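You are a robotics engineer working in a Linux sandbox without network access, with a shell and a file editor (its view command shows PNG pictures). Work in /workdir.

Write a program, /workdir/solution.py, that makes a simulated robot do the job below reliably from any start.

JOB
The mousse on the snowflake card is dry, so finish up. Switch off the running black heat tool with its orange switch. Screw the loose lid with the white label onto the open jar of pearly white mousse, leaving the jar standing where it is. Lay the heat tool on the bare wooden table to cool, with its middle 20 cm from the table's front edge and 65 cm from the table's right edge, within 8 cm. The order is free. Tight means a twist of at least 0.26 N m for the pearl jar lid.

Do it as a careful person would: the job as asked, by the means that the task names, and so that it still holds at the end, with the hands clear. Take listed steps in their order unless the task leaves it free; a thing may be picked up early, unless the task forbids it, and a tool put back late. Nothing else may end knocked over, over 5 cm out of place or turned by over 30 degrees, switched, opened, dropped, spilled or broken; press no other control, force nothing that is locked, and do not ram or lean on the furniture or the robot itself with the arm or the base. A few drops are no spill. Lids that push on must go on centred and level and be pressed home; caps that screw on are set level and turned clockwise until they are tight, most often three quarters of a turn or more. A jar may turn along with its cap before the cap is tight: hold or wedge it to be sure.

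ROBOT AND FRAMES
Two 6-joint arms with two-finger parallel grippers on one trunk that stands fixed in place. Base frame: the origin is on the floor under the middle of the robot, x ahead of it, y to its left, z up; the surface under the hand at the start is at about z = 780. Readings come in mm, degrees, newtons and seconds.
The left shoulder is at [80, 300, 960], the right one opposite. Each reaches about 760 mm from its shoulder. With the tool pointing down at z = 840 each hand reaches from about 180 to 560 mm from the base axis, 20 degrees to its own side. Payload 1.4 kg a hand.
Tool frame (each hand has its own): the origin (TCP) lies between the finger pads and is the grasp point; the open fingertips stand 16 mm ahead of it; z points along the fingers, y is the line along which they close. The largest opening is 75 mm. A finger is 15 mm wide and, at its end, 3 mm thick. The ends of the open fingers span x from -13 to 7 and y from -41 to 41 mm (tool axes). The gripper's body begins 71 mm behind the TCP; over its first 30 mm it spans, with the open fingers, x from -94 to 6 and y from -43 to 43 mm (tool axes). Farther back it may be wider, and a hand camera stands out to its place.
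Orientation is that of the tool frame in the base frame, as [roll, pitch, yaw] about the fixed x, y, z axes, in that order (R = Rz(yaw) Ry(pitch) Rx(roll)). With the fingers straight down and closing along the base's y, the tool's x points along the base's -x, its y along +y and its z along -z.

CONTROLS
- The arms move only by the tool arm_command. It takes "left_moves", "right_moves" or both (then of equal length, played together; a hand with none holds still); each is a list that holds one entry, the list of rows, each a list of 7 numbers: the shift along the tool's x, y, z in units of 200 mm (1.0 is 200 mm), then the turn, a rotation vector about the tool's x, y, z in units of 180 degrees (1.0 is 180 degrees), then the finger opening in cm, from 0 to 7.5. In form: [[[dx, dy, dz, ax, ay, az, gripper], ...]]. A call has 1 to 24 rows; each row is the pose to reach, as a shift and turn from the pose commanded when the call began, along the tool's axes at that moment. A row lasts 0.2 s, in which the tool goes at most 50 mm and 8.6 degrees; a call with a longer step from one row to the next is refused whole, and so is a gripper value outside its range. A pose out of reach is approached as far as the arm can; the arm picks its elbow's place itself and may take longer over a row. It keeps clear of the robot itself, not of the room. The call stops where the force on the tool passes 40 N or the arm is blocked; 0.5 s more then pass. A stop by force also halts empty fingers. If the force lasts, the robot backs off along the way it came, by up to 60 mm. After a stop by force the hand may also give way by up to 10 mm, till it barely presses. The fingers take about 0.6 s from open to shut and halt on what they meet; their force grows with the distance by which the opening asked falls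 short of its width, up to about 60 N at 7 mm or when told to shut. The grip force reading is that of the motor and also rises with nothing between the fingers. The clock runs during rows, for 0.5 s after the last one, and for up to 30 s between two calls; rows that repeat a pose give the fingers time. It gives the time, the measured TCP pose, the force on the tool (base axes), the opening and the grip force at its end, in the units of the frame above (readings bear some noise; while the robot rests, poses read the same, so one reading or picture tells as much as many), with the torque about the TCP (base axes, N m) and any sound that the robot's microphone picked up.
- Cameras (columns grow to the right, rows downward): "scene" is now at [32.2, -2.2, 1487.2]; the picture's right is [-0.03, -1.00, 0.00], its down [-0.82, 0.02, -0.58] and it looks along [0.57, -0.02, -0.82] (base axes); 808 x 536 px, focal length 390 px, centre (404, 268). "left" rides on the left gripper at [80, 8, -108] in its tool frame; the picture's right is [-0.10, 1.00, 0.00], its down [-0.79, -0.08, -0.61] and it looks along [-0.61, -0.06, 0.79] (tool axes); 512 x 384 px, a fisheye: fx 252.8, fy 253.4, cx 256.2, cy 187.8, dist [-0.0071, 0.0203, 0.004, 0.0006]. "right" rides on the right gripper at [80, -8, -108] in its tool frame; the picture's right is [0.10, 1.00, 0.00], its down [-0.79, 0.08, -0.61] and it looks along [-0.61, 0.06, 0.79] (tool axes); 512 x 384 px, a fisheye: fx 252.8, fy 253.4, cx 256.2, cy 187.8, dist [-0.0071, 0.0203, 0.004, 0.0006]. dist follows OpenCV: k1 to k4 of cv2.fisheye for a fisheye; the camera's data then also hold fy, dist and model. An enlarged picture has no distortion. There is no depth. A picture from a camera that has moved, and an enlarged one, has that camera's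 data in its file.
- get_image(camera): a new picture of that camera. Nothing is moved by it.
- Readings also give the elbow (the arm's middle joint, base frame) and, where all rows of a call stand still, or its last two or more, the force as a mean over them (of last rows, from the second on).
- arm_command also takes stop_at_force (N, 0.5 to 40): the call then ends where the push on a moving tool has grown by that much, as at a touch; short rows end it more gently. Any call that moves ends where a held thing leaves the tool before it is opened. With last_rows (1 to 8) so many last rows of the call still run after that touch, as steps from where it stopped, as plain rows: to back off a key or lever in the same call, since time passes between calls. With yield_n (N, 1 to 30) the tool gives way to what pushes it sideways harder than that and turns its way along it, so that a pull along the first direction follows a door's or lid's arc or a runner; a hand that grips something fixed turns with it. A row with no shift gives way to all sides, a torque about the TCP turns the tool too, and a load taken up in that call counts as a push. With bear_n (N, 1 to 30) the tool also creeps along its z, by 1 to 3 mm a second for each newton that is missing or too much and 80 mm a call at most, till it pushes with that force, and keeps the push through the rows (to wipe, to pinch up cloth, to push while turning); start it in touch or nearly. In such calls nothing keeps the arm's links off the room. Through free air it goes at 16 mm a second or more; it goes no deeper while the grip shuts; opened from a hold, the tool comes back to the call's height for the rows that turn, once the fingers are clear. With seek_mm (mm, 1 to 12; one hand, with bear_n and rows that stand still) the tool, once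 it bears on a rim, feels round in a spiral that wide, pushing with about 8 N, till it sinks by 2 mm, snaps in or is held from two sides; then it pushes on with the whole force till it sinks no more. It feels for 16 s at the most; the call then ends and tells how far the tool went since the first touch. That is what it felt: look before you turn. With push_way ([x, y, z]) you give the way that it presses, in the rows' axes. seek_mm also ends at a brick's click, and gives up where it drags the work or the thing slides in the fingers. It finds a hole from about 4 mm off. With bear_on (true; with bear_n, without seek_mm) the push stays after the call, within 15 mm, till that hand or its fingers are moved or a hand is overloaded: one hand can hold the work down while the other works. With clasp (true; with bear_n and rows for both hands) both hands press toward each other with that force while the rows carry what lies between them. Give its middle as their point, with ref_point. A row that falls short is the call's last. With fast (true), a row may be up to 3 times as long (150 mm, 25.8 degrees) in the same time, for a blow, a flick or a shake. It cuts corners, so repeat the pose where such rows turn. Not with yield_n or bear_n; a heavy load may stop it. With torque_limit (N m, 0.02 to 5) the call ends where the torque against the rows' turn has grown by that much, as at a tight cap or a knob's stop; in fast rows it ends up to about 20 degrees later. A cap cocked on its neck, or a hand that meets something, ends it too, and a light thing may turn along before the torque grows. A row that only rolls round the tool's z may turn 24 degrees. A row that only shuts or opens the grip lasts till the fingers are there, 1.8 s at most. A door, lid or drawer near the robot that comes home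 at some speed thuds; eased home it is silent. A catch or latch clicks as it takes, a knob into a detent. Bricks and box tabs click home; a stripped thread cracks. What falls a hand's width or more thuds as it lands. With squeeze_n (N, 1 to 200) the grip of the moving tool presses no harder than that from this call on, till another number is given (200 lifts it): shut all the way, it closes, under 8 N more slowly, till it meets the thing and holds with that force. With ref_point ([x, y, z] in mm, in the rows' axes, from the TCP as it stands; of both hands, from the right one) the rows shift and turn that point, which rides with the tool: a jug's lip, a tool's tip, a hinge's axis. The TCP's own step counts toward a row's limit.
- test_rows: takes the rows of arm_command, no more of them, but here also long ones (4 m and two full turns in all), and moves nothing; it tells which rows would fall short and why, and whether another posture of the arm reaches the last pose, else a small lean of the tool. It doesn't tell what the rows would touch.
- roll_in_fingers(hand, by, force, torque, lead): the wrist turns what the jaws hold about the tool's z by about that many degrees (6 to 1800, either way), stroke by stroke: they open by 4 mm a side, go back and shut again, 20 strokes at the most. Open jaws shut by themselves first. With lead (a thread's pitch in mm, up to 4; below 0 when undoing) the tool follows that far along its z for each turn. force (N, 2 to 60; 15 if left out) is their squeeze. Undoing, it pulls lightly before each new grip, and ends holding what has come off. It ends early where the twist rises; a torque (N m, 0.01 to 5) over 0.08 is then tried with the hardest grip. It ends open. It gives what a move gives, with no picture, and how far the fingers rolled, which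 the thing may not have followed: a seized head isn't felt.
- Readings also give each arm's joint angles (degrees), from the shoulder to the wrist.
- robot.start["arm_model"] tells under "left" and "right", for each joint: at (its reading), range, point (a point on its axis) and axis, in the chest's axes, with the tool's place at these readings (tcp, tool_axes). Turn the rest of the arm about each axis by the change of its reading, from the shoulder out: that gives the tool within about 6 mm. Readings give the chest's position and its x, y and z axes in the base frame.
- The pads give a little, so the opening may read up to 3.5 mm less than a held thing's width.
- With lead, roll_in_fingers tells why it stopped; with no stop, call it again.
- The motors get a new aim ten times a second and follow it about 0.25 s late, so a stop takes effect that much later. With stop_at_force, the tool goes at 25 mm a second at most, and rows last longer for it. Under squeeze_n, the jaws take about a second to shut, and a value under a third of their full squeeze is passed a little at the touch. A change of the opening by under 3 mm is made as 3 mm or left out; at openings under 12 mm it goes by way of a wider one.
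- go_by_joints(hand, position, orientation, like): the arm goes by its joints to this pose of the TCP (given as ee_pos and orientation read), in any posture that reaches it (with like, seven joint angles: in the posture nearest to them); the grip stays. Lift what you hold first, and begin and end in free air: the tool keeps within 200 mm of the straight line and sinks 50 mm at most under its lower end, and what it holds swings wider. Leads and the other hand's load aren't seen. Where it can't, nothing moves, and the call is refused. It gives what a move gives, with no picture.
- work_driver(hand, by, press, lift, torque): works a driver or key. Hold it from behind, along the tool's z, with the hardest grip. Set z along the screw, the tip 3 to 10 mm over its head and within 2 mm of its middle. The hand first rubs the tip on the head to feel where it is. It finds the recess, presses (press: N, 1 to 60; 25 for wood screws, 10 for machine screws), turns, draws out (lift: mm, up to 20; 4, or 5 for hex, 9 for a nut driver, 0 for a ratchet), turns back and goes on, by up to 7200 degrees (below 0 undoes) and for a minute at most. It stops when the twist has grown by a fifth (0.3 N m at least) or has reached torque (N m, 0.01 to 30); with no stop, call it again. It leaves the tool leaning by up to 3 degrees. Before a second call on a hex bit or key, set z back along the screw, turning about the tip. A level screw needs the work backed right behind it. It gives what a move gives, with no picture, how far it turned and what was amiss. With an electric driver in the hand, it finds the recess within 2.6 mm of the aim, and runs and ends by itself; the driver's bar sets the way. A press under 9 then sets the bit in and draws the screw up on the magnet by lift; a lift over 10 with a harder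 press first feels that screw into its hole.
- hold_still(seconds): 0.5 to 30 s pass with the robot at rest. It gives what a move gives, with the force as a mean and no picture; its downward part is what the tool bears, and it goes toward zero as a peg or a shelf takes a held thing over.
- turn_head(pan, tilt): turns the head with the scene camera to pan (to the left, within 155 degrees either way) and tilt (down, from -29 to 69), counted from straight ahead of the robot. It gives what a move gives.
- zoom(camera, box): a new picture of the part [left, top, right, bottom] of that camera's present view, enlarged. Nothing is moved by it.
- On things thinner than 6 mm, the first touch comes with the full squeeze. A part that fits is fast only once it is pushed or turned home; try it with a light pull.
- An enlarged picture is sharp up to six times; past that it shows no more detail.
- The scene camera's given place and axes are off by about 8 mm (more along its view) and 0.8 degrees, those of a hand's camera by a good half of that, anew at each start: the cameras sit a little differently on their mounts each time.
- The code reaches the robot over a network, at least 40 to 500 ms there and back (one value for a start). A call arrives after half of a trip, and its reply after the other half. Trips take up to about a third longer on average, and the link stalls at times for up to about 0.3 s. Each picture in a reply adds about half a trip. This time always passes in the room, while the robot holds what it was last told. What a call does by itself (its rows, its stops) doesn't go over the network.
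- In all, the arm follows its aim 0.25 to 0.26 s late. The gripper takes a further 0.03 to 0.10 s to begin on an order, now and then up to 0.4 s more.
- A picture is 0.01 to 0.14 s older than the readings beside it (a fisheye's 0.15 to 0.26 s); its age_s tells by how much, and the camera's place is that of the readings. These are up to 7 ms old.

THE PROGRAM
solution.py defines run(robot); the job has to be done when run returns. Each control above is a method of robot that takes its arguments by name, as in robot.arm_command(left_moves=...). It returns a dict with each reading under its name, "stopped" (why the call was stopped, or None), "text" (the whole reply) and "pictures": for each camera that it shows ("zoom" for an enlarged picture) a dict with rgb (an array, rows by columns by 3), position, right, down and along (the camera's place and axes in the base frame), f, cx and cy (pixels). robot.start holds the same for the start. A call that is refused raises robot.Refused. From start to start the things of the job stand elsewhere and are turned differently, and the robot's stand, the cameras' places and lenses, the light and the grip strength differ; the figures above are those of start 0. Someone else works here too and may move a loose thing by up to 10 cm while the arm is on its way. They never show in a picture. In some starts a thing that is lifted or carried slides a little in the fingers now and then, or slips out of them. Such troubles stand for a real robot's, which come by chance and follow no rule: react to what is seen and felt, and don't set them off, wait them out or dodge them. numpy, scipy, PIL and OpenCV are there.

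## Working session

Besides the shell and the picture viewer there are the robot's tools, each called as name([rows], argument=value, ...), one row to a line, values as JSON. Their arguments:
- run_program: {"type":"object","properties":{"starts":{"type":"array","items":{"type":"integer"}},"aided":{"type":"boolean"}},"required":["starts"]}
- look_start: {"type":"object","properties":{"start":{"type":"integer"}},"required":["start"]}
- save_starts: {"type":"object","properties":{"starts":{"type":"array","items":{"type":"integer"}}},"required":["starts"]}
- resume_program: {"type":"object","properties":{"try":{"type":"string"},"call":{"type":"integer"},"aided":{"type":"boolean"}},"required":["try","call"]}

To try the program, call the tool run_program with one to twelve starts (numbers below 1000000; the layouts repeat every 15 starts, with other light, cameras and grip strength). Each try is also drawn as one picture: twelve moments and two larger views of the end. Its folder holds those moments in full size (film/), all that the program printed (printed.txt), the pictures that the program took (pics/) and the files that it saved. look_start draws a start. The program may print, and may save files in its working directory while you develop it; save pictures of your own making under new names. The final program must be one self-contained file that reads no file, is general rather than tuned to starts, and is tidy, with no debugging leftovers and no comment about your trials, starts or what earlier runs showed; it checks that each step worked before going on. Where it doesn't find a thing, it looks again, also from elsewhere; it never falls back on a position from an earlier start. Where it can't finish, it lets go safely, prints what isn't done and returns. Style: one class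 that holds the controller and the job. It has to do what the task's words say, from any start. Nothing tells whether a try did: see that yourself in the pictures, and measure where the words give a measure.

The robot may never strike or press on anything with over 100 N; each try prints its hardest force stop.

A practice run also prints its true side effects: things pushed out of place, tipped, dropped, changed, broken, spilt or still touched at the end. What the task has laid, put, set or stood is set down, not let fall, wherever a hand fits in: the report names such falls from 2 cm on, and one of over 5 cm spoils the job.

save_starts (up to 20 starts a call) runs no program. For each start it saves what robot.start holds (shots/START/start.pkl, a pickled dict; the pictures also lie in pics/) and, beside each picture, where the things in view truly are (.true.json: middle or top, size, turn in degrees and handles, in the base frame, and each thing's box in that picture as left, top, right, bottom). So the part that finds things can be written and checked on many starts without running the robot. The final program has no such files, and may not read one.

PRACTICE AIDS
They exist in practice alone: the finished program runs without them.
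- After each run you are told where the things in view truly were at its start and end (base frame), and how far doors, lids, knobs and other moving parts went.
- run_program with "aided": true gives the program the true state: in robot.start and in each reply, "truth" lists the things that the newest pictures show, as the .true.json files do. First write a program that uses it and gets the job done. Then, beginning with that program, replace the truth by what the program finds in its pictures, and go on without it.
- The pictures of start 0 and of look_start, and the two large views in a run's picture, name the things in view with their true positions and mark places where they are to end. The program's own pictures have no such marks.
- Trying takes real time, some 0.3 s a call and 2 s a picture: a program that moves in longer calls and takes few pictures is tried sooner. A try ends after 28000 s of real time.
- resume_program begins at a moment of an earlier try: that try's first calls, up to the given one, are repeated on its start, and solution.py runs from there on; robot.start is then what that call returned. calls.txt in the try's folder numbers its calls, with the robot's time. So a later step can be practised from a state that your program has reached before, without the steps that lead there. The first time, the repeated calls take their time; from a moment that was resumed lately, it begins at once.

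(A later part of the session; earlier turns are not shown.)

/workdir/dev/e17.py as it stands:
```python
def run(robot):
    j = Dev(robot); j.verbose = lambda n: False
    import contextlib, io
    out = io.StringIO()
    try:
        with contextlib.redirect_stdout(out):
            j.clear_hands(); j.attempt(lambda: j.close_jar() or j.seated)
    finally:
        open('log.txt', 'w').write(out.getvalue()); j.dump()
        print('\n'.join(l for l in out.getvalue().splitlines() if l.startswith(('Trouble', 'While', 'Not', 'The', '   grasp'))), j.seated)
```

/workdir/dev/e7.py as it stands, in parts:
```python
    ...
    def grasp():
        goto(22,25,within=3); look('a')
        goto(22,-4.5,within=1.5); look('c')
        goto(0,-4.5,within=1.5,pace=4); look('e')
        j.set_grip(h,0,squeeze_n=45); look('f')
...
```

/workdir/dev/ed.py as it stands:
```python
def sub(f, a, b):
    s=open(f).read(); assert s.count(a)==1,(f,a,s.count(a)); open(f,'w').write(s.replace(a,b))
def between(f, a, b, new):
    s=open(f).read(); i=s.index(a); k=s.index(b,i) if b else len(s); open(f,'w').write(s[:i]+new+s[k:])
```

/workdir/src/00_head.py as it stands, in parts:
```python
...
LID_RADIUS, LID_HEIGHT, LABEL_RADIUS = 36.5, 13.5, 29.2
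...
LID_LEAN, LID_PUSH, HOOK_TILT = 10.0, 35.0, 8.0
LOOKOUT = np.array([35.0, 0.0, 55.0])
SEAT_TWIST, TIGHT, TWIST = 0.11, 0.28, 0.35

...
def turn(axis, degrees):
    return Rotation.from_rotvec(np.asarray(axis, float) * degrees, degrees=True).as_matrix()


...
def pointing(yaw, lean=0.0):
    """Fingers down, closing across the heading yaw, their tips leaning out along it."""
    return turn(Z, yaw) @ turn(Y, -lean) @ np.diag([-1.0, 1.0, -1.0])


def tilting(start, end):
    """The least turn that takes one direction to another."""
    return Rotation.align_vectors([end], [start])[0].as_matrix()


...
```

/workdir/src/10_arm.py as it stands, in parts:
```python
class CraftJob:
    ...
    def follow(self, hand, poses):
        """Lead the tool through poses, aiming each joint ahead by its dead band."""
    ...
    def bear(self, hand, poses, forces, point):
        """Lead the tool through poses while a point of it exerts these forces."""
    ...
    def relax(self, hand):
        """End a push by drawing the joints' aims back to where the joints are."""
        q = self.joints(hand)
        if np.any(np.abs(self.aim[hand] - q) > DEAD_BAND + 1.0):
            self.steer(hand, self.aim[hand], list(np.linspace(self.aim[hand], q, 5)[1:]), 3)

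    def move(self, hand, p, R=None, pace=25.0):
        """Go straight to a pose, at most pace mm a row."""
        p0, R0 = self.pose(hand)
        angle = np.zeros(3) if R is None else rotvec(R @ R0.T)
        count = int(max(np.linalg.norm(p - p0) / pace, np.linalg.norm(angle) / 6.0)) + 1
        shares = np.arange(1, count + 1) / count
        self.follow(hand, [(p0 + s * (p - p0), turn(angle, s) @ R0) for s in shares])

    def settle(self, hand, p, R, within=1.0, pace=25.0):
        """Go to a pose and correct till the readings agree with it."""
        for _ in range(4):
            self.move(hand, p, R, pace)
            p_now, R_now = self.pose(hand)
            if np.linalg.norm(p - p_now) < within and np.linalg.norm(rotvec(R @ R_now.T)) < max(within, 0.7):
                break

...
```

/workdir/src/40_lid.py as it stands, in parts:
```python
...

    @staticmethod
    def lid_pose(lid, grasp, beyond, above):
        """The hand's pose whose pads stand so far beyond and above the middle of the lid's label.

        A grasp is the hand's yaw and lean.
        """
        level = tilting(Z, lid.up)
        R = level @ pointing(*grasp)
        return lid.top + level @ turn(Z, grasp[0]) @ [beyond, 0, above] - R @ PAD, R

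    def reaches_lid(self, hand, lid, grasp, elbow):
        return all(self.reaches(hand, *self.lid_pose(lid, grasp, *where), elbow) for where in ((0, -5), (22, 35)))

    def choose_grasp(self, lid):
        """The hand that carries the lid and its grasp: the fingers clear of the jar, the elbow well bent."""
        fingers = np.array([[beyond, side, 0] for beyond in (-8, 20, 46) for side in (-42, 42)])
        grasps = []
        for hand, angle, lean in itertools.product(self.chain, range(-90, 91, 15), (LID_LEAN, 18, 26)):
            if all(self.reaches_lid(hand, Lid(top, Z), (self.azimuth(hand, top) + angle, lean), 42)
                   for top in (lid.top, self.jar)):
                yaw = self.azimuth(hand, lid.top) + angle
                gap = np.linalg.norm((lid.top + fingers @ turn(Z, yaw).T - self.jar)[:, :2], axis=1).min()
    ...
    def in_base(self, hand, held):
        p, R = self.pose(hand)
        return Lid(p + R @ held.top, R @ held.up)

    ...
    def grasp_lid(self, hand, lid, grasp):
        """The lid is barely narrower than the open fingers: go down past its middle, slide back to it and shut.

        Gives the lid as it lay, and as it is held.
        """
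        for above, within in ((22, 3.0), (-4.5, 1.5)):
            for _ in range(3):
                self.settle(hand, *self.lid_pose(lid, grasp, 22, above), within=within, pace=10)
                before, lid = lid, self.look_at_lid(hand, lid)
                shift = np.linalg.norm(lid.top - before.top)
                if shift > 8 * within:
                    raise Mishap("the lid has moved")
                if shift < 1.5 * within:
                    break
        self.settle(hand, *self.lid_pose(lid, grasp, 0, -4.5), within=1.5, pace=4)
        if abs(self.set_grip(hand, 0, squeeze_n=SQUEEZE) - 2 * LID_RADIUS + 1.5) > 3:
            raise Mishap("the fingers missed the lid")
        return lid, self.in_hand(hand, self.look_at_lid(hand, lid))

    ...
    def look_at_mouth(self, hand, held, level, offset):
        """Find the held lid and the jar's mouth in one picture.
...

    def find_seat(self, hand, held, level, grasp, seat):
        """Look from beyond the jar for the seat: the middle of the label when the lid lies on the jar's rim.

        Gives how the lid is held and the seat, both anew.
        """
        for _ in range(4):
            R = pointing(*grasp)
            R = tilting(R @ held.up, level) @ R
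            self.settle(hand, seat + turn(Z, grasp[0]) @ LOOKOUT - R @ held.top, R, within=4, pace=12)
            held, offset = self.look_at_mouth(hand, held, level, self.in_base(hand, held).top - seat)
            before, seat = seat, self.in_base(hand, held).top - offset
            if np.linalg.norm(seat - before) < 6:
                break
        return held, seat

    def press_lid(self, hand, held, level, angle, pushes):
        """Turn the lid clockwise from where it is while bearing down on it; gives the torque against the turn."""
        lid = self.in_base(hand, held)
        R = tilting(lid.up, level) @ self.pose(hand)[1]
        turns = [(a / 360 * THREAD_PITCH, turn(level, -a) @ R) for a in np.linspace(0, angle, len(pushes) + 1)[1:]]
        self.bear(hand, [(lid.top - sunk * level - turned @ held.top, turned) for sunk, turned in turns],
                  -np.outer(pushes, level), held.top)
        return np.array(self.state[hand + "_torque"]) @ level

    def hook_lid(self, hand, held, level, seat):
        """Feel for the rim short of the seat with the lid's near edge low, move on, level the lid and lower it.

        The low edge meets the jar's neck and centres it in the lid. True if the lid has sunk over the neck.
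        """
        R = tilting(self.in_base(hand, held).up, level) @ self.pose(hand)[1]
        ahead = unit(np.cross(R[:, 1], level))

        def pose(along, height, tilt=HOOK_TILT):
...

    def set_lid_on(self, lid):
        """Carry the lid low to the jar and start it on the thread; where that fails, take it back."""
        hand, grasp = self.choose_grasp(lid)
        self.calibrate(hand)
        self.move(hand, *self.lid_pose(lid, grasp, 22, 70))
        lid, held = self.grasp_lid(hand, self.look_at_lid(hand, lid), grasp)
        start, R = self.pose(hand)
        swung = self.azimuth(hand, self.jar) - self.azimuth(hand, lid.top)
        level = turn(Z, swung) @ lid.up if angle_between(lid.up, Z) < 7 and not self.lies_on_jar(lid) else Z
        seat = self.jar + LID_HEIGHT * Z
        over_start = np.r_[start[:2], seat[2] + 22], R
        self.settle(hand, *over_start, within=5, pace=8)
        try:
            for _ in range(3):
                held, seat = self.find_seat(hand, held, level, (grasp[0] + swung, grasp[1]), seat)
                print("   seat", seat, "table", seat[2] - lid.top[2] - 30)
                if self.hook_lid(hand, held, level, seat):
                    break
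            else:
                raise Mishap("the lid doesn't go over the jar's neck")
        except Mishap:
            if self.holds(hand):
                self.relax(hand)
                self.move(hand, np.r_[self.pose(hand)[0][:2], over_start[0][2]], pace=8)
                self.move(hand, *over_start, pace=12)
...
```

```bash
cd /workdir && python3 - <<'E'
exec(open('/workdir/dev/ed.py').read())
between('src/40_lid.py','    def find_seat','    def press_lid','''    @staticmethod
    def carrying(held, level, grasp, seat, beyond, above, tilt=HOOK_TILT):
        """The hand's pose that holds the lid so far beyond and above its seat, with its near edge low by tilt."""
        R = pointing(*grasp)
        R = turn(R[:, 1], -tilt) @ tilting(R @ held.up, level) @ R
        return seat + turn(Z, grasp[0]) @ [beyond, 0, above] - R @ held.top, R

    def find_seat(self, hand, held, level, grasp, seat):
        """Look from over the jar for the seat: the middle of the label when the lid lies on the jar's rim.

        Gives how the lid is held and the seat, both anew.
        """
        for _ in range(4):
            self.settle(hand, *self.carrying(held, level, grasp, seat, 20, 58), within=4, pace=12)
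            held, offset = self.look_at_mouth(hand, held, level, self.in_base(hand, held).top - seat)
            before, seat = seat, self.in_base(hand, held).top - offset
            if np.linalg.norm(seat - before) < 6:
                break
        return held, seat

''')
between('src/40_lid.py','    def hook_lid','    def set_lid_on','''    def hook_lid(self, hand, held, level, grasp, seat, sweep):
        """Feel for the rim short of the seat with the lid's near edge low, move on, level the lid and lower it.

        The low edge meets the jar's neck and centres it in the lid. True if the lid has sunk over the neck.
        """
        def pose(*where):
            return self.carrying(held, level, grasp, seat, *where)

        def height():
            print("   hook", (self.in_base(hand, held).top - seat) @ turn(Z, grasp[0]))
            return (self.in_base(hand, held).top - seat)[2]

        short = -sweep - 6
        self.move(hand, *pose(short, 24), pace=12)
        self.settle(hand, *pose(short, 11), within=1.5, pace=5)
        self.move(hand, *pose(short, -5), pace=3)
        self.bear(hand, [pose(short, height())], [-3 * level], held.top)
        rim = height()
        self.relax(hand)
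        if -9 < rim < 1.5:
            self.follow(hand, [pose(beyond, rim + 1) for beyond in np.linspace(short, sweep, 9)[1:]])
            height()
            self.follow(hand, [pose(sweep + 2 * s, rim + 1 - 7 * s, HOOK_TILT * (1 - s)) for s in np.arange(1, 7) / 6])
            self.press_lid(hand, held, level, 0, [4, 8])
            if rim - 10 < height() < rim - 1.5:
                return True
            self.relax(hand)
        self.move(hand, self.pose(hand)[0] + 22 * Z, pace=8)
        return False

''')
sub('src/40_lid.py','''            for _ in range(3):
                held, seat = self.find_seat(hand, held, level, (grasp[0] + swung, grasp[1]), seat)''','''            for sweep in (5, 9, 12):
                held, seat = self.find_seat(hand, held, level, grasp, seat)''')
sub('src/40_lid.py','self.hook_lid(hand, held, level, seat)','self.hook_lid(hand, held, level, grasp, seat, sweep)')
sub('src/40_lid.py','        seat = self.jar + LID_HEIGHT * Z\n','        seat, grasp = self.jar + LID_HEIGHT * Z, (grasp[0] + swung, grasp[1])\n')
sub('src/00_head.py','LOOKOUT = np.array([35.0, 0.0, 55.0])\n','')
E
dev/mk.sh dev/e17.py
```

```text
(no output)
```

run_program(starts=[2,23,10,13,7], aided=true)

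```text
start 2: the program ran to its end; ended at 68 s after 53 calls; force stops 0; side effects: none; picture: runs/032_start2/film.png
truly, at the start (base frame, mm): heat tool switch middle [617.0, -153.0, 841.0], turned to 14.0 degrees (shut 0.0, open 14.0); pearl mousse jar middle [420.0, -60.0, 795.0], turned 141.0 degrees; heat tool middle [641.0, -128.0, 813.0], turned 45.0 degrees; craft table middle [702.0, -50.0, 390.0], turned -90.0 degrees; craft spatula middle [400.0, 354.0, 786.0], turned -90.0 degrees; pearl jar lid middle [440.0, 110.0, 787.0], turned -90.0 degrees; plain teal card middle [595.0, 335.0, 780.0], its own corners [[536.0, 401.0, 780.0], [546.0, 261.0, 780.0], [654.0, 269.0, 780.0], [644.0, 409.0, 780.0]], 100% lying open; heat tool cord middle [655.0, -459.0, 788.0]; right tape strip middle [683.0, -182.0, 789.0], turned -90.0 degrees; wire stand middle [682.0, -152.0, 813.0], turned to 0.0 degrees (shut 0.0, open 65.0); white card middle [730.0, 340.0, 780.0], its own corners [[682.0, 414.0, 780.0], [670.0, 275.0, 780.0], [778.0, 266.0, 780.0], [790.0, 405.0, 780.0]], 100% lying open; snowflake stencil middle [677.0, -107.0, 787.0], turned -84.0 degrees; left tape strip middle [643.0, -46.0, 789.0], turned -90.0 degrees; glass craft mat middle [733.0, -59.0, 783.0], turned -90.0 degrees; heat tool plug middle [680.0, -625.0, 828.0], turned -90.0 degrees; far tape strip middle [763.0, -85.0, 789.0], turned -90.0 degrees
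truly, at the end (base frame, mm): heat tool switch middle [617.0, -153.0, 841.0], turned to 14.0 degrees (shut 0.0, open 14.0); pearl mousse jar middle [425.0, -67.0, 795.0], turned 139.0 degrees; heat tool middle [641.0, -128.0, 813.0], turned 45.0 degrees; craft table middle [702.0, -50.0, 390.0], turned -90.0 degrees; craft spatula middle [400.0, 354.0, 786.0], turned -90.0 degrees; plain teal card middle [595.0, 335.0, 780.0], its own corners [[536.0, 401.0, 780.0], [546.0, 261.0, 780.0], [654.0, 269.0, 780.0], [644.0, 409.0, 780.0]], 100% lying open; pearl jar lid middle [425.0, -67.0, 809.0], turned -126.0 degrees; heat tool cord middle [655.0, -459.0, 788.0]
truly, parts that move: heat tool switch turns from 0 (shut) to 14 (open) degrees: 14 at the start, 14 to 14 on the way, 14 at the end; wire stand turns from 0 (shut) to 65 (open) degrees: 0 at the start, 0 to 0 on the way, 0 at the end
   grasp left [-24.8  18. ] True

start 23: the program ran to its end; ended at 70 s after 47 calls; force stops 0; side effects: none; picture: runs/032_start23/film.png
truly, at the start (base frame, mm): heat tool switch middle [617.0, -53.0, 841.0], turned to 14.0 degrees (shut 0.0, open 14.0); pearl mousse jar middle [477.0, 96.0, 795.0], turned -6.0 degrees; heat tool middle [641.0, -28.0, 813.0], turned 45.0 degrees; craft table middle [702.0, 50.0, 390.0], turned -90.0 degrees; pearl jar lid middle [440.0, 210.0, 787.0], turned -90.0 degrees; craft spatula middle [400.0, 454.0, 786.0], turned -90.0 degrees; plain teal card middle [595.0, 435.0, 780.0], its own corners [[536.0, 501.0, 780.0], [546.0, 361.0, 780.0], [654.0, 369.0, 780.0], [644.0, 509.0, 780.0]], 100% lying open; heat tool cord middle [655.0, -359.0, 788.0]; left tape strip middle [643.0, 54.0, 789.0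], turned -90.0 degrees; heat tool plug middle [680.0, -525.0, 828.0], turned -90.0 degrees; right tape strip middle [683.0, -82.0, 789.0], turned -90.0 degrees; white card middle [730.0, 440.0, 780.0], its own corners [[682.0, 514.0, 780.0], [670.0, 375.0, 780.0], [778.0, 366.0, 780.0], [790.0, 505.0, 780.0]], 100% lying open; wire stand middle [682.0, -52.0, 813.0], turned to 0.0 degrees (shut 0.0, open 65.0); teal snowflake card middle [712.0, 96.0, 787.0], its own corners [[625.0, 112.0, 787.0], [718.0, 7.0, 788.0], [798.0, 79.0, 787.0], [706.0, 184.0, 787.0]], 100% lying open; snowflake stencil middle [677.0, -7.0, 787.0], turned -84.0 degrees; glass craft mat middle [733.0, 41.0, 783.0], turned -90.0 degrees
truly, at the end (base frame, mm): heat tool switch middle [617.0, -53.0, 841.0], turned to 14.0 degrees (shut 0.0, open 14.0); pearl mousse jar middle [482.0, 92.0, 795.0], turned -4.0 degrees; heat tool middle [641.0, -28.0, 813.0], turned 45.0 degrees; craft table middle [702.0, 50.0, 390.0], turned -90.0 degrees; craft spatula middle [400.0, 454.0, 786.0], turned -90.0 degrees; plain teal card middle [595.0, 435.0, 780.0], its own corners [[536.0, 501.0, 780.0], [546.0, 361.0, 780.0], [654.0, 369.0, 780.0], [644.0, 509.0, 780.0]], 100% lying open; pearl jar lid middle [482.0, 92.0, 809.0], turned -120.0 degrees; heat tool cord middle [655.0, -359.0, 788.0]; heat tool plug middle [680.0, -525.0, 828.0], turned -90.0 degrees
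truly, parts that move: heat tool switch turns from 0 (shut) to 14 (open) degrees: 14 at the start, 14 to 14 on the way, 14 at the end; wire stand turns from 0 (shut) to 65 (open) degrees: 0 at the start, 0 to 0 on the way, 0 at the end
   grasp left [-11.3  10. ] True

start 10: the program ran to its end; ended at 343 s after 285 calls; force stops 1, the hardest at 40 N; side effects: none; picture: runs/032_start10/film.png
truly, at the start (base frame, mm): heat tool switch middle [567.0, -103.0, 841.0], turned to 14.0 degrees (shut 0.0, open 14.0); pearl mousse jar middle [413.0, -17.0, 795.0], turned -124.0 degrees; heat tool middle [591.0, -78.0, 813.0], turned 45.0 degrees; craft table middle [652.0, 0.0, 390.0], turned -90.0 degrees; pearl jar lid middle [390.0, 160.0, 787.0], turned -90.0 degrees; craft spatula middle [350.0, 404.0, 786.0], turned -90.0 degrees; plain teal card middle [545.0, 385.0, 780.0], its own corners [[486.0, 451.0, 780.0], [496.0, 311.0, 780.0], [604.0, 319.0, 780.0], [594.0, 459.0, 780.0]], 100% lying open; heat tool cord middle [605.0, -409.0, 788.0]; right tape strip middle [633.0, -132.0, 789.0], turned -90.0 degrees; white card middle [680.0, 390.0, 780.0], its own corners [[632.0, 464.0, 780.0], [620.0, 325.0, 780.0], [728.0, 316.0, 780.0], [740.0, 455.0, 780.0]], 100% lying open; wire stand middle [632.0, -102.0, 813.0], turned to 0.0 degrees (shut 0.0, open 65.0); snowflake stencil middle [627.0, -57.0, 787.0], turned -84.0 degrees; heat tool plug middle [630.0, -575.0, 828.0], turned -90.0 degrees; left tape strip middle [593.0, 4.0, 789.0], turned -90.0 degrees; teal snowflake card middle [662.0, 46.0, 787.0], its own corners [[575.0, 62.0, 787.0], [668.0, -43.0, 788.0], [748.0, 29.0, 787.0], [656.0, 134.0, 787.0]], 100% lying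 open; far tape strip middle [713.0, -35.0, 789.0], turned -90.0 degrees
truly, at the end (base frame, mm): heat tool switch middle [567.0, -103.0, 841.0], turned to 14.0 degrees (shut 0.0, open 14.0); pearl mousse jar middle [418.0, -22.0, 795.0], turned -148.0 degrees; heat tool middle [591.0, -78.0, 813.0], turned 45.0 degrees; craft table middle [652.0, 0.0, 390.0], turned -90.0 degrees; craft spatula middle [350.0, 404.0, 786.0], turned -90.0 degrees; plain teal card middle [545.0, 385.0, 780.0], its own corners [[486.0, 451.0, 780.0], [496.0, 311.0, 780.0], [604.0, 319.0, 780.0], [594.0, 459.0, 780.0]], 100% lying open; heat tool cord middle [605.0, -409.0, 788.0]; heat tool plug middle [630.0, -575.0, 828.0], turned -90.0 degrees; pearl jar lid middle [418.0, -22.0, 806.0], turned -23.0 degrees; white card middle [680.0, 390.0, 780.0], its own corners [[632.0, 464.0, 780.0], [620.0, 325.0, 780.0], [728.0, 316.0, 780.0], [740.0, 455.0, 780.0]], 100% lying open
truly, parts that move: heat tool switch turns from 0 (shut) to 14 (open) degrees: 14 at the start, 14 to 14 on the way, 14 at the end; wire stand turns from 0 (shut) to 65 (open) degrees: 0 at the start, 0 to 0 on the way, 0 at the end
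   grasp left [-23.4  10. ]
Trouble: the hand's camera doesn't show the lid and the jar
   grasp left [-23.5  10. ]
Trouble: the hand's camera doesn't show the lid and the jar
   grasp left [-24.2  10. ]
Trouble: the left hand was stopped: stopped in row 3 (left hand): the force on the tool passed its limit at 40 N (the readings are from after the stop); the commanded pose is now the measured one True

start 13: the program ran to its end; ended at 67 s after 44 calls; force stops 0; side effects: none; picture: runs/032_start13/film.png
truly, at the start (base frame, mm): heat tool switch middle [567.0, -103.0, 841.0], turned to 14.0 degrees (shut 0.0, open 14.0); pearl mousse jar middle [361.0, -31.0, 795.0], turned 48.0 degrees; heat tool middle [591.0, -78.0, 813.0], turned 45.0 degrees; craft table middle [652.0, 0.0, 390.0], turned -90.0 degrees; pearl jar lid middle [390.0, 160.0, 787.0], turned -90.0 degrees; craft spatula middle [350.0, 404.0, 786.0], turned -90.0 degrees; plain teal card middle [545.0, 385.0, 780.0], its own corners [[486.0, 451.0, 780.0], [496.0, 311.0, 780.0], [604.0, 319.0, 780.0], [594.0, 459.0, 780.0]], 100% lying open; heat tool cord middle [605.0, -409.0, 788.0]; right tape strip middle [633.0, -132.0, 789.0], turned -90.0 degrees; wire stand middle [632.0, -102.0, 813.0], turned to 0.0 degrees (shut 0.0, open 65.0); white card middle [680.0, 390.0, 780.0], its own corners [[632.0, 464.0, 780.0], [620.0, 325.0, 780.0], [728.0, 316.0, 780.0], [740.0, 455.0, 780.0]], 100% lying open; snowflake stencil middle [627.0, -57.0, 787.0], turned -84.0 degrees; heat tool plug middle [630.0, -575.0, 828.0], turned -90.0 degrees; left tape strip middle [593.0, 4.0, 789.0], turned -90.0 degrees; teal snowflake card middle [662.0, 46.0, 787.0], its own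 corners [[575.0, 62.0, 787.0], [668.0, -43.0, 788.0], [748.0, 29.0, 787.0], [656.0, 134.0, 787.0]], 100% lying open; far tape strip middle [713.0, -35.0, 789.0], turned -90.0 degrees
truly, at the end (base frame, mm): heat tool switch middle [567.0, -103.0, 841.0], turned to 14.0 degrees (shut 0.0, open 14.0); pearl mousse jar middle [367.0, -35.0, 795.0], turned 46.0 degrees; heat tool middle [591.0, -78.0, 813.0], turned 45.0 degrees; craft table middle [652.0, 0.0, 390.0], turned -90.0 degrees; craft spatula middle [350.0, 404.0, 786.0], turned -90.0 degrees; plain teal card middle [545.0, 385.0, 780.0], its own corners [[486.0, 451.0, 780.0], [496.0, 311.0, 780.0], [604.0, 319.0, 780.0], [594.0, 459.0, 780.0]], 100% lying open; heat tool cord middle [605.0, -409.0, 788.0]; pearl jar lid middle [367.0, -35.0, 809.0], turned -134.0 degrees; heat tool plug middle [630.0, -575.0, 828.0], turned -90.0 degrees; white card middle [680.0, 390.0, 780.0], its own corners [[632.0, 464.0, 780.0], [620.0, 325.0, 780.0], [728.0, 316.0, 780.0], [740.0, 455.0, 780.0]], 100% lying open
truly, parts that move: heat tool switch turns from 0 (shut) to 14 (open) degrees: 14 at the start, 14 to 14 on the way, 14 at the end; wire stand turns from 0 (shut) to 65 (open) degrees: 0 at the start, 0 to 0 on the way, 0 at the end
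   grasp left [-22.6  10. ] True

start 7: the program ran to its end; ended at 55 s after 46 calls; force stops 0; side effects: none; picture: runs/032_start7/film.png
truly, at the start (base frame, mm): heat tool switch middle [617.0, -103.0, 841.0], turned to 14.0 degrees (shut 0.0, open 14.0); pearl mousse jar middle [432.0, 69.0, 795.0], turned 82.0 degrees; heat tool middle [641.0, -78.0, 813.0], turned 45.0 degrees; craft table middle [702.0, 0.0, 390.0], turned -90.0 degrees; craft spatula middle [400.0, 404.0, 786.0], turned -90.0 degrees; pearl jar lid middle [440.0, 160.0, 787.0], turned -90.0 degrees; plain teal card middle [595.0, 385.0, 780.0], its own corners [[536.0, 451.0, 780.0], [546.0, 311.0, 780.0], [654.0, 319.0, 780.0], [644.0, 459.0, 780.0]], 100% lying open; heat tool cord middle [655.0, -409.0, 788.0]; right tape strip middle [683.0, -132.0, 789.0], turned -90.0 degrees; wire stand middle [682.0, -102.0, 813.0], turned to 0.0 degrees (shut 0.0, open 65.0); white card middle [730.0, 390.0, 780.0], its own corners [[682.0, 464.0, 780.0], [670.0, 325.0, 780.0], [778.0, 316.0, 780.0], [790.0, 455.0, 780.0]], 100% lying open; snowflake stencil middle [677.0, -57.0, 787.0], turned -84.0 degrees; left tape strip middle [643.0, 4.0, 789.0], turned -90.0 degrees; heat tool plug middle [680.0, -575.0, 828.0], turned -90.0 degrees; teal snowflake card middle [712.0, 46.0, 787.0], its own corners [[625.0, 62.0, 787.0], [718.0, -43.0, 788.0], [798.0, 29.0, 787.0], [706.0, 134.0, 787.0]], 100% lying open
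truly, at the end (base frame, mm): heat tool switch middle [617.0, -103.0, 841.0], turned to 14.0 degrees (shut 0.0, open 14.0); pearl mousse jar middle [442.0, 72.0, 795.0], turned 75.0 degrees; heat tool middle [641.0, -78.0, 813.0], turned 45.0 degrees; craft table middle [702.0, 0.0, 390.0], turned -90.0 degrees; craft spatula middle [400.0, 404.0, 786.0], turned -90.0 degrees; plain teal card middle [595.0, 385.0, 780.0], its own corners [[536.0, 451.0, 780.0], [546.0, 311.0, 780.0], [654.0, 319.0, 780.0], [644.0, 459.0, 780.0]], 100% lying open; pearl jar lid middle [442.0, 72.0, 809.0], turned -120.0 degrees; heat tool cord middle [655.0, -409.0, 788.0]
truly, parts that move: heat tool switch turns from 0 (shut) to 14 (open) degrees: 14 at the start, 14 to 14 on the way, 14 at the end; wire stand turns from 0 (shut) to 65 (open) degrees: 0 at the start, 0 to 0 on the way, 0 at the end
   grasp left [41. 10.] True
```

```bash
cd /workdir && for s in 2 23 10 13 7; do echo == $s; grep -E "offset|seat|hook|Trouble" runs/032_start$s/log.txt | cut -c1-140 | head -18; done
```

```text
== 2
    offset [16.5 12.  53.2] true [17.  11.  53.2] held [-4.6 -0.1  6.7] [-17.    0.3]
    offset [ 13.4 -13.5  58.5] true [ 14.  -15.   57.2] held [-4.7 -0.2  6.6] [-16.9   0.3]
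   seat [416.1 -72.2 830.5] table 4.844100302844936
      true [-7.9 -1.7 -2.8] tilts 9 0 jar [420. -60.] F [-0.1 -1.1  3.1]   hook [-8.3 -0.1 -2.5]
      true [-7.9 -1.7 -2.8] tilts 9 0 jar [420. -60.] F [-3.7  0.2  2.6]   hook [-8.8 -1.2 -2.7]
      true [ 0.7 -0.7 -3.8] tilts 8 0 jar [422. -63.] F [-5.6 -0.6  0.7]   hook [ 4.1  0.1 -3.3]
      true [ 0.   0.  -6.8] tilts 1 0 jar [424. -67.] F [-4.1  0.3  6.7]   hook [  7.6  -1.9 -10.4]
== 23
    offset [22.1  5.1 65.4] true [23.   5.  64.2] held [-0.7  0.   6. ] [-10.    0.1]
    offset [18.  -7.8 57.5] true [19.  -8.  57.2] held [-0.8  0.2  6. ] [-9.9  0. ]
   seat [478.4  98.1 820. ] table -1.6260711083448314
      true [-9.5 -0.7 -1.8] tilts 8 0 jar [477.  96.] F [ 1.  -0.4  3.3]   hook [-10.7  -0.1  -1.5]
      true [-9.5 -0.8 -1.8] tilts 8 0 jar [477.  96.] F [-2.7  0.2  2.4]   hook [-10.9  -0.5  -1.6]
      true [-3.2 -0.2 -3.8] tilts 7 0 jar [480.  94.] F [-5.5  0.1  0.8]   hook [-0.1  0.4 -3.4]
      true [ 0.   0.  -7.8] tilts 0 0 jar [482.  92.] F [-3.2  0.3  7.7]   hook [ 5.1 -0.9 -6.4]
== 10
    offset [20.  -6.7 68.2] true [15.  -3.  51.2] held [-0.5  0.   4.9] [-10.1  -0.1]
Trouble: the hand's camera doesn't show the lid and the jar
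Trouble: the hand's camera doesn't show the lid and the jar
    offset [16.4 -1.9 53.7] true [16.  -4.  53.2] held [-7.2  0.1  5.8] [-8.2 -0.1]
    offset [ 15.8 -14.2  58.2] true [ 15.  -16.   57.2] held [-7.1  0.7  5.9] [-8.2 -0.2]
   seat [405.4 -31.  831.2] table 6.674673809464139
      true [-10.8  -2.8  -0.8] tilts 8 0 jar [413. -16.] F [-4.8 -0.   0.8]   hook [-11.4   0.2  -1. ]
      true [-10.1  -2.2  -0.8] tilts 8 0 jar [412. -15.] F [-3.4  0.3  1.8]   hook [-12.4   0.4  -1.2]
      true [-5.2 -3.2 -0.8] tilts 6 0 jar [417. -19.] F [-6.7  0.4  1.1]   hook [-0.2  1.  -1.1]
      true [-1.6 -2.7  0.2] tilts 0 0 jar [420. -22.] F [ 2.9 -0.5  9. ]   hook [ 8.   0.2 -4. ]
Trouble: the left hand was stopped: stopped in row 3 (left hand): the force on the tool passed its limit at 40 N (the readings are from afte
== 13
    offset [ 14.8 -16.3  61.5] true [ 17.  -16.   61.2] held [-1.4 -0.1  5.6] [-9.6  0.1]
   seat [365.3 -29.8 822.8] table 0.8609968060557094
      true [-8.5  1.1 -1.8] tilts 8 0 jar [361. -31.] F [0.1 0.3 2.1]   hook [-9.7 -0.3 -1.2]
      true [-9.2  0.4 -1.8] tilts 8 0 jar [361. -31.] F [ 0.6 -0.5  1.8]   hook [-10.2  -0.   -1.8]
      true [ 1.4  0.1 -2.8] tilts 7 0 jar [362. -32.] F [-5.4 -0.4  1.1]   hook [ 1.2 -1.3 -2.7]
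      true [ 0.   0.  -7.8] tilts 0 0 jar [365. -34.] F [ 4.4 -0.3  8.9]   hook [ 3.8 -0.7 -7.2]
== 7
    offset [21.6 17.8 60.6] true [23.  18.  60.2] held [-2.7 -0.2  5.7] [-9.5  0. ]
    offset [17.3 12.8 54.6] true [18.  13.  54.2] held [-2.7 -0.2  5.7] [-9.5  0. ]
   seat [432.5  67.  822.1] table -0.24048211104116035
      true [-10.5  -1.9  -0.8] tilts 8 0 jar [432.  69.] F [-0.1 -0.2  2.8]   hook [-11.1  -1.9   0. ]
      true [-10.8  -0.6  -1.8] tilts 8 0 jar [432.  69.] F [-0.8  2.5  1.7]   hook [-12.2  -0.1  -1.2]
      true [ 1.4  0.3 -1.8] tilts 8 0 jar [433.  69.] F [-3.   4.7  0.7]   hook [ 2.6  0.9 -1.5]
      true [ 0.   0.  -7.8] tilts 0 0 jar [439.  70.] F [-1.4  2.   6.7]   hook [ 7.8 -0.5 -7.4]
```

```bash
cd /workdir && ls . src dev runs | head -120 && wc -l src/*.py
```

```text
.:
__pycache__
dev
pics
runs
shots
solution.py
src
src_ctx3
src_ctx4
start0

dev:
base.py
dbg.py
e1.py
e10.py
e11.py
e12.py
e13.py
e14.py
e15.py
e16.py
e17.py
e2.py
e3.py
e4.py
e5.py
e6.py
e7.py
e8.py
e9.py
ed.py
kin.py
lib.py
mk.sh
mont.py
show.py
t_lab.py
t_lab2.py
t_m.py
t_rim.py
t_tool.py
t_z.py
vis.py

runs:
002_start0
003_start0
003_start3
004_start2
004_start5
004_start8
005_start0
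006_start0
007_start0
008_start0
009_start0
010_start0
011_start8
012_start8
013_start5
013_start8
014_start8
015_start8
016_start8
017_start0
017_start1
017_start2
017_start6
018_start0
019_start0
020_start0
021_start0
022_start0
023_start0
023_start6
024_start0
025_start0
025_start2
026_start2
027_start0
027_start14
027_start2
028_start12
028_start2
028_start3
028_start8
029_start12
029_start2
029_start8
030_start12
030_start2
030_start8
031_start12
031_start14
031_start2
031_start8
032_start10
032_start13
032_start2
032_start23
032_start7

src:
00_head.py
01_const.py
02_vision.py
03_tool.py
04_scene.py
10_arm.py
20_cal.py
30_tool.py
40_lid.py
50_job.py
  108 src/00_head.py
   12 src/01_const.py
  125 src/02_vision.py
   92 src/03_tool.py
   65 src/04_scene.py
  189 src/10_arm.py
   70 src/20_cal.py
  136 src/30_tool.py
  283 src/40_lid.py
   34 src/50_job.py
 1114 total
```

```bash
cd /workdir && cat src/00_head.py src/01_const.py src/02_vision.py
```

```text
"""Switch off the heat tool, screw the lid onto the mousse jar and lay the heat tool down to cool.

Lengths are in mm and angles in degrees. A pose is a position and a rotation matrix in the base frame.
"""
import itertools
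from typing import NamedTuple

import cv2
import numpy as np
from scipy.ndimage import distance_transform_edt, gaussian_filter, gaussian_filter1d, map_coordinates
from scipy.optimize import least_squares
from scipy.spatial.transform import Rotation

X, Y, Z = np.eye(3)
TABLE_Z = 780.0
GOAL_FROM_CORNER = np.array([200.0, 650.0, 0.0])

# The arms. Points of the fingers are in the tool's frame; stiffness is in N m a radian.
JOINTS = [0, 1, 3, 4, 5, 6]
DEAD_BAND = np.array([0.15, 0.6, 0.3, 0.15, 0.18, 0.25])
STIFFNESS = np.array([80.0, 80.0, 80.0, 10.0, 10.0, 10.0])
PARKED = np.array([270.0, 400.0, 900.0])
TIP, FINGER_END, PAD = np.array([6.5, 0.0, 16.0]), np.array([1.0, 0.0, 16.0]), np.array([0.0, 0.0, 11.0])
OPEN, SQUEEZE = 7.5, 55.0

# The heat tool. Points are in the frame of its orange ring: x to the nozzle, z to the rocker.
TOOL_RADIUS, RING_RADIUS, RING_WIDTH = 26.0, 25.3, 5.0
TOOL_MIDDLE, WAIST, LAMP = np.array([57.0, 0.0, 0.0]), np.array([23.0, 0.0, 0.0]), np.array([-8.1, 0.0, 25.5])
PIVOT, ROCKER_TOP = np.array([21.8, 0.0, 27.0]), np.array([21.8, 0.0, 32.5])
HEEL, TOOL_WEIGHT = np.array([-25.0, 0.0, -26.0]), 3.5
ROCKER, ROCKER_ON = np.array([12.8, 6.7, 3.7]), 14.0
TOOL_PARTS = np.vstack([np.outer(np.linspace(-65, 179, 10), X), [61.0, -54.0, 0.0]])
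TOOL_GIRTHS = np.array([8.0, 22.0, 26.0, 26.0, 26.0, 26.0, 26.0, 26.0, 25.0, 13.0, 3.0])

# The jar and its lid. A zone is a ring's inner radius, outer radius and weight.
JAR_RADIUS, JAR_HEIGHT, THREAD_PITCH = 35.0, 30.0, 4.0
LID_RADIUS, LID_HEIGHT, LABEL_RADIUS = 36.5, 13.5, 29.2
LABEL_ZONES = [(25.7, 28.9, 1.0), (30.1, 34.2, -1.0)]
MOUSSE_ZONES = [(0.0, 30.0, 1.0), (33.0, 40.0, -1.0)]
RIM_ZONES = [(29.0, 30.2, -0.55), (30.2, 31.8, 1.0), (31.8, 32.8, -0.45)]
LID_LEAN, LID_PUSH, HOOK_TILT = 10.0, 35.0, 8.0
SEAT_TWIST, TIGHT, TWIST = 0.11, 0.28, 0.35


def unit(v):
    return v / np.linalg.norm(v, axis=-1, keepdims=True)


def turn(axis, degrees):
    return Rotation.from_rotvec(np.asarray(axis, float) * degrees, degrees=True).as_matrix()


def rotvec(R):
    return Rotation.from_matrix(R).as_rotvec(degrees=True)


def heading(v):
    return np.degrees(np.arctan2(v[1], v[0]))


def pointing(yaw, lean=0.0):
    """Fingers down, closing across the heading yaw, their tips leaning out along it."""
    return turn(Z, yaw) @ turn(Y, -lean) @ np.diag([-1.0, 1.0, -1.0])


def tilting(start, end):
    """The least turn that takes one direction to another."""
    return Rotation.align_vectors([end], [start])[0].as_matrix()


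def angle_between(a, b):
    return np.degrees(np.arccos(np.clip(unit(a) @ unit(b), -1, 1)))


def camera_axes(pic):
    return Rotation.from_matrix(np.array([pic["right"], pic["down"], pic["along"]]).T).as_matrix()


def project(pic, points):
    """Pixels of points in the base frame."""
    c = (np.asarray(points, float) - pic["position"]) @ camera_axes(pic)
    xy = c[..., :2] / np.maximum(c[..., 2:], 1e-3)
    if pic.get("model") == "fisheye":
        r = np.linalg.norm(xy, axis=-1, keepdims=True) + 1e-9
        angle = np.arctan(r)
        xy = xy / r * angle * np.polyval([*pic["dist"][::-1], 1.0], angle ** 2)
    return xy * [pic["f"], pic.get("fy", pic["f"])] + [pic["cx"], pic["cy"]]


def rays(pic, pixels):
    """Directions of pixels of a picture without distortion."""
    xy = (np.asarray(pixels, float) - [pic["cx"], pic["cy"]]) / pic["f"]
    return np.concatenate([xy, np.ones_like(xy[..., :1])], -1) @ camera_axes(pic).T


def on_plane(pic, pixels, point, normal=Z):
    d = rays(pic, pixels)
    eye = np.asarray(pic["position"], float)
    return eye + d * (((point - eye) @ normal) / (d @ normal))[..., None]


def sample(image, pixels):
    return map_coordinates(image, [pixels[..., 1] - 0.5, pixels[..., 0] - 0.5], order=1, mode="nearest")


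def on_side(hand, point):
    """A point of the robot's left side, or its mirror image for the right hand."""
    return np.array(point, float) * [1, 1 if hand == "left" else -1, 1]


class Unfinished(Exception):
    """A step of the job could not be done."""


class Mishap(Exception):
    """Something went amiss that calls for a fresh look and another go."""


class Cramped(Mishap):
    """A push was not begun because the arm's aim would lie in the robot's own body."""


class Lid(NamedTuple):
    """The lid as seen: the middle of its label and the label's normal."""
    top: np.ndarray
    up: np.ndarray


def flat_view(pic, origin, u, v, us, vs):
    """The picture resampled on a plane: rows run along u, columns along v."""
    pixels = project(pic, origin + us[:, None, None] * u + vs[None, :, None] * v).astype(np.float32) - 0.5
    return cv2.remap(pic["rgb"], pixels[..., 0], pixels[..., 1], cv2.INTER_LINEAR).astype(np.float32)


def edge_place(profile, places):
    """Where a profile falls most steeply, to a fraction of a step."""
    slope = -gaussian_filter1d(profile, 1.5, order=1, mode="nearest")
    weight = np.clip(slope - 0.5 * slope.max(), 0, None)
    return weight @ places / (weight.sum() + 1e-9)


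def find_fingertip(pic, p, R, side, opening):
    """The inner front corner of a fingertip as it appears in the tool's frame, or None."""
    step = 0.125
    xs, ys = np.arange(-20, 30, step), np.arange(-18, 22, step)
    flat = flat_view(pic, p + R @ [TIP[0], side * opening / 2, TIP[2]], R[:, 0], side * R[:, 1], xs, ys)[..., 0]
    x, y = np.meshgrid(np.arange(-8, 4, step), np.arange(-4, 11, step), indexing="ij")
    finger = (x < 0) & (y > 0) & (y < 3.5 - 0.7 * x)
    fit = cv2.matchTemplate(flat, (~finger).astype(np.float32), cv2.TM_CCOEFF_NORMED)
    i, k = np.array(np.unravel_index(fit.argmax(), fit.shape)) + [64, 32]
    if fit.max() < 0.85:
        return None
    across = edge_place(flat[i - 56:i - 16, k - 16:k + 16].mean(0), ys[k - 16:k + 16])
    ahead = edge_place(-flat[i - 16:i + 16, k + 14:k + 22].mean(1), xs[i - 16:i + 16])
    return TIP + [ahead, side * (across + opening / 2), 0.0]


def circle_axes(normal):
    a = unit(np.cross(Y, normal))
    return a, np.cross(normal, a)


def level_view(pic, near, normal, reach, step):
    """The logarithm of a square flat view round a point, so that contrasts don't depend on the light."""
    grid = np.arange(-int(reach / step), int(reach / step) + 1) * step
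    return np.log(flat_view(pic, near, *circle_axes(normal), grid, grid) + 10)


def match_ring(pic, image, near, normal, step, zones, depths=(0.0,)):
    """Search a level view for a ring pattern, as it would look at these depths behind the view's plane.

    Gives each depth's contrast and centre, the best first.
    """
    eye, (a, b) = np.asarray(pic["position"], float), circle_axes(normal)
    half = int(1.2 * zones[-1][1] / step)
    found = []
    for depth in depths:
        scale = 1 + depth / ((eye - near) @ normal)
        r = np.hypot(*np.mgrid[-half:half + 1, -half:half + 1]) * step * scale
        rings = [((r > inner) & (r < outer), weight) for inner, outer, weight in zones]
        pattern = sum(ring * weight / max(ring.sum(), 1) for ring, weight in rings)
        fit = cv2.matchTemplate(image, pattern.astype(np.float32), cv2.TM_CCORR)
        along, across = (np.array(np.unravel_index(fit.argmax(), fit.shape)) - len(fit) // 2) * step
        found.append((fit.max(), eye + (near + along * a + across * b - eye) * scale))
    return sorted(found, key=lambda entry: -entry[0])


def fit_label(pic, centre, normal):
    """Refine centre and normal of the lid's round label from its outline; None where it doesn't fit."""
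    grey = gaussian_filter(pic["rgb"].astype(np.float32).mean(2), 0.8)
    angles = np.linspace(0, 2 * np.pi, 240, endpoint=False)[:, None]
    for span in (3.0, 2.0, 1.0):
        a, b = circle_axes(normal)
        spokes, radii = np.cos(angles) * a + np.sin(angles) * b, LABEL_RADIUS + np.linspace(-span, span, 61)
        values = sample(grey, project(pic, centre + spokes[:, None] * radii[:, None]))
        slope = -gaussian_filter1d(values, 2, axis=1, order=1, mode="nearest")
        peak, at = slope.max(1), slope.argmax(1)
        weight = np.clip(slope - 0.5 * peak[:, None], 0, None) * (np.abs(np.arange(61) - at[:, None]) < 15)
        clear = (peak > 0.35 * np.percentile(peak, 80)) & (at > 2) & (at < 58)
        if clear.mean() < 0.4:
            return None
        pixels = project(pic, centre + spokes * (weight @ radii / (weight.sum(1) + 1e-9))[:, None])[clear]

        def tilted(x):
            return unit(normal + (x[3] * a + x[4] * b) / 30)

        def misfit(x):
            return np.linalg.norm(on_plane(pic, pixels, x[:3], tilted(x)) - x[:3], axis=1) - LABEL_RADIUS

        fit = least_squares(misfit, np.r_[centre, 0, 0], loss="cauchy", f_scale=0.1)
        centre, normal = fit.x[:3], tilted(fit.x)
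    return Lid(centre, normal) if np.sum(np.abs(fit.fun) < 0.25) > 0.55 * len(angles) else None


def find_label(pic, near, normal=Z, least=0.4):
    """The lid, whose label is expected near a point and is so much whiter than its border at least; or None."""
    for reach in (52, 70, 100, 170):
        flat = whiteness(level_view(pic, near, normal, reach, 0.5))
        for contrast, centre in match_ring(pic, flat, near, normal, 0.5, LABEL_ZONES, np.arange(-32, 21, 4))[:4]:
            found = fit_label(pic, centre, normal) if contrast > least else None
            if found is not None:
                return found
    return None


def whiteness(flat):
    return flat.min(2)


def greyness(flat):
    """How far the colours of a level view depart from wood toward grey."""
    blue = flat[..., 2] - flat[..., :2].mean(2)
    return (blue - np.percentile(blue, 15)).clip(0, 0.28)


def find_rim(pic, near, normal=Z):
    """Centre of the jar's mouth, which is expected near a point; or None."""
    flat = greyness(level_view(pic, near, normal, 100, 1.0))
    contrast, near = match_ring(pic, flat, near, normal, 1.0, MOUSSE_ZONES)[0]
    if contrast < 0.08:
        return None
    flat = level_view(pic, near, normal, 48, 0.25)[..., 2]
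    flat = np.minimum(flat, np.percentile(flat, 99))
    contrast, centre = match_ring(pic, flat, near, normal, 0.25, RIM_ZONES, np.arange(-14, 14.5, 0.7))[0]
    return centre if contrast > 0.09 else None
```

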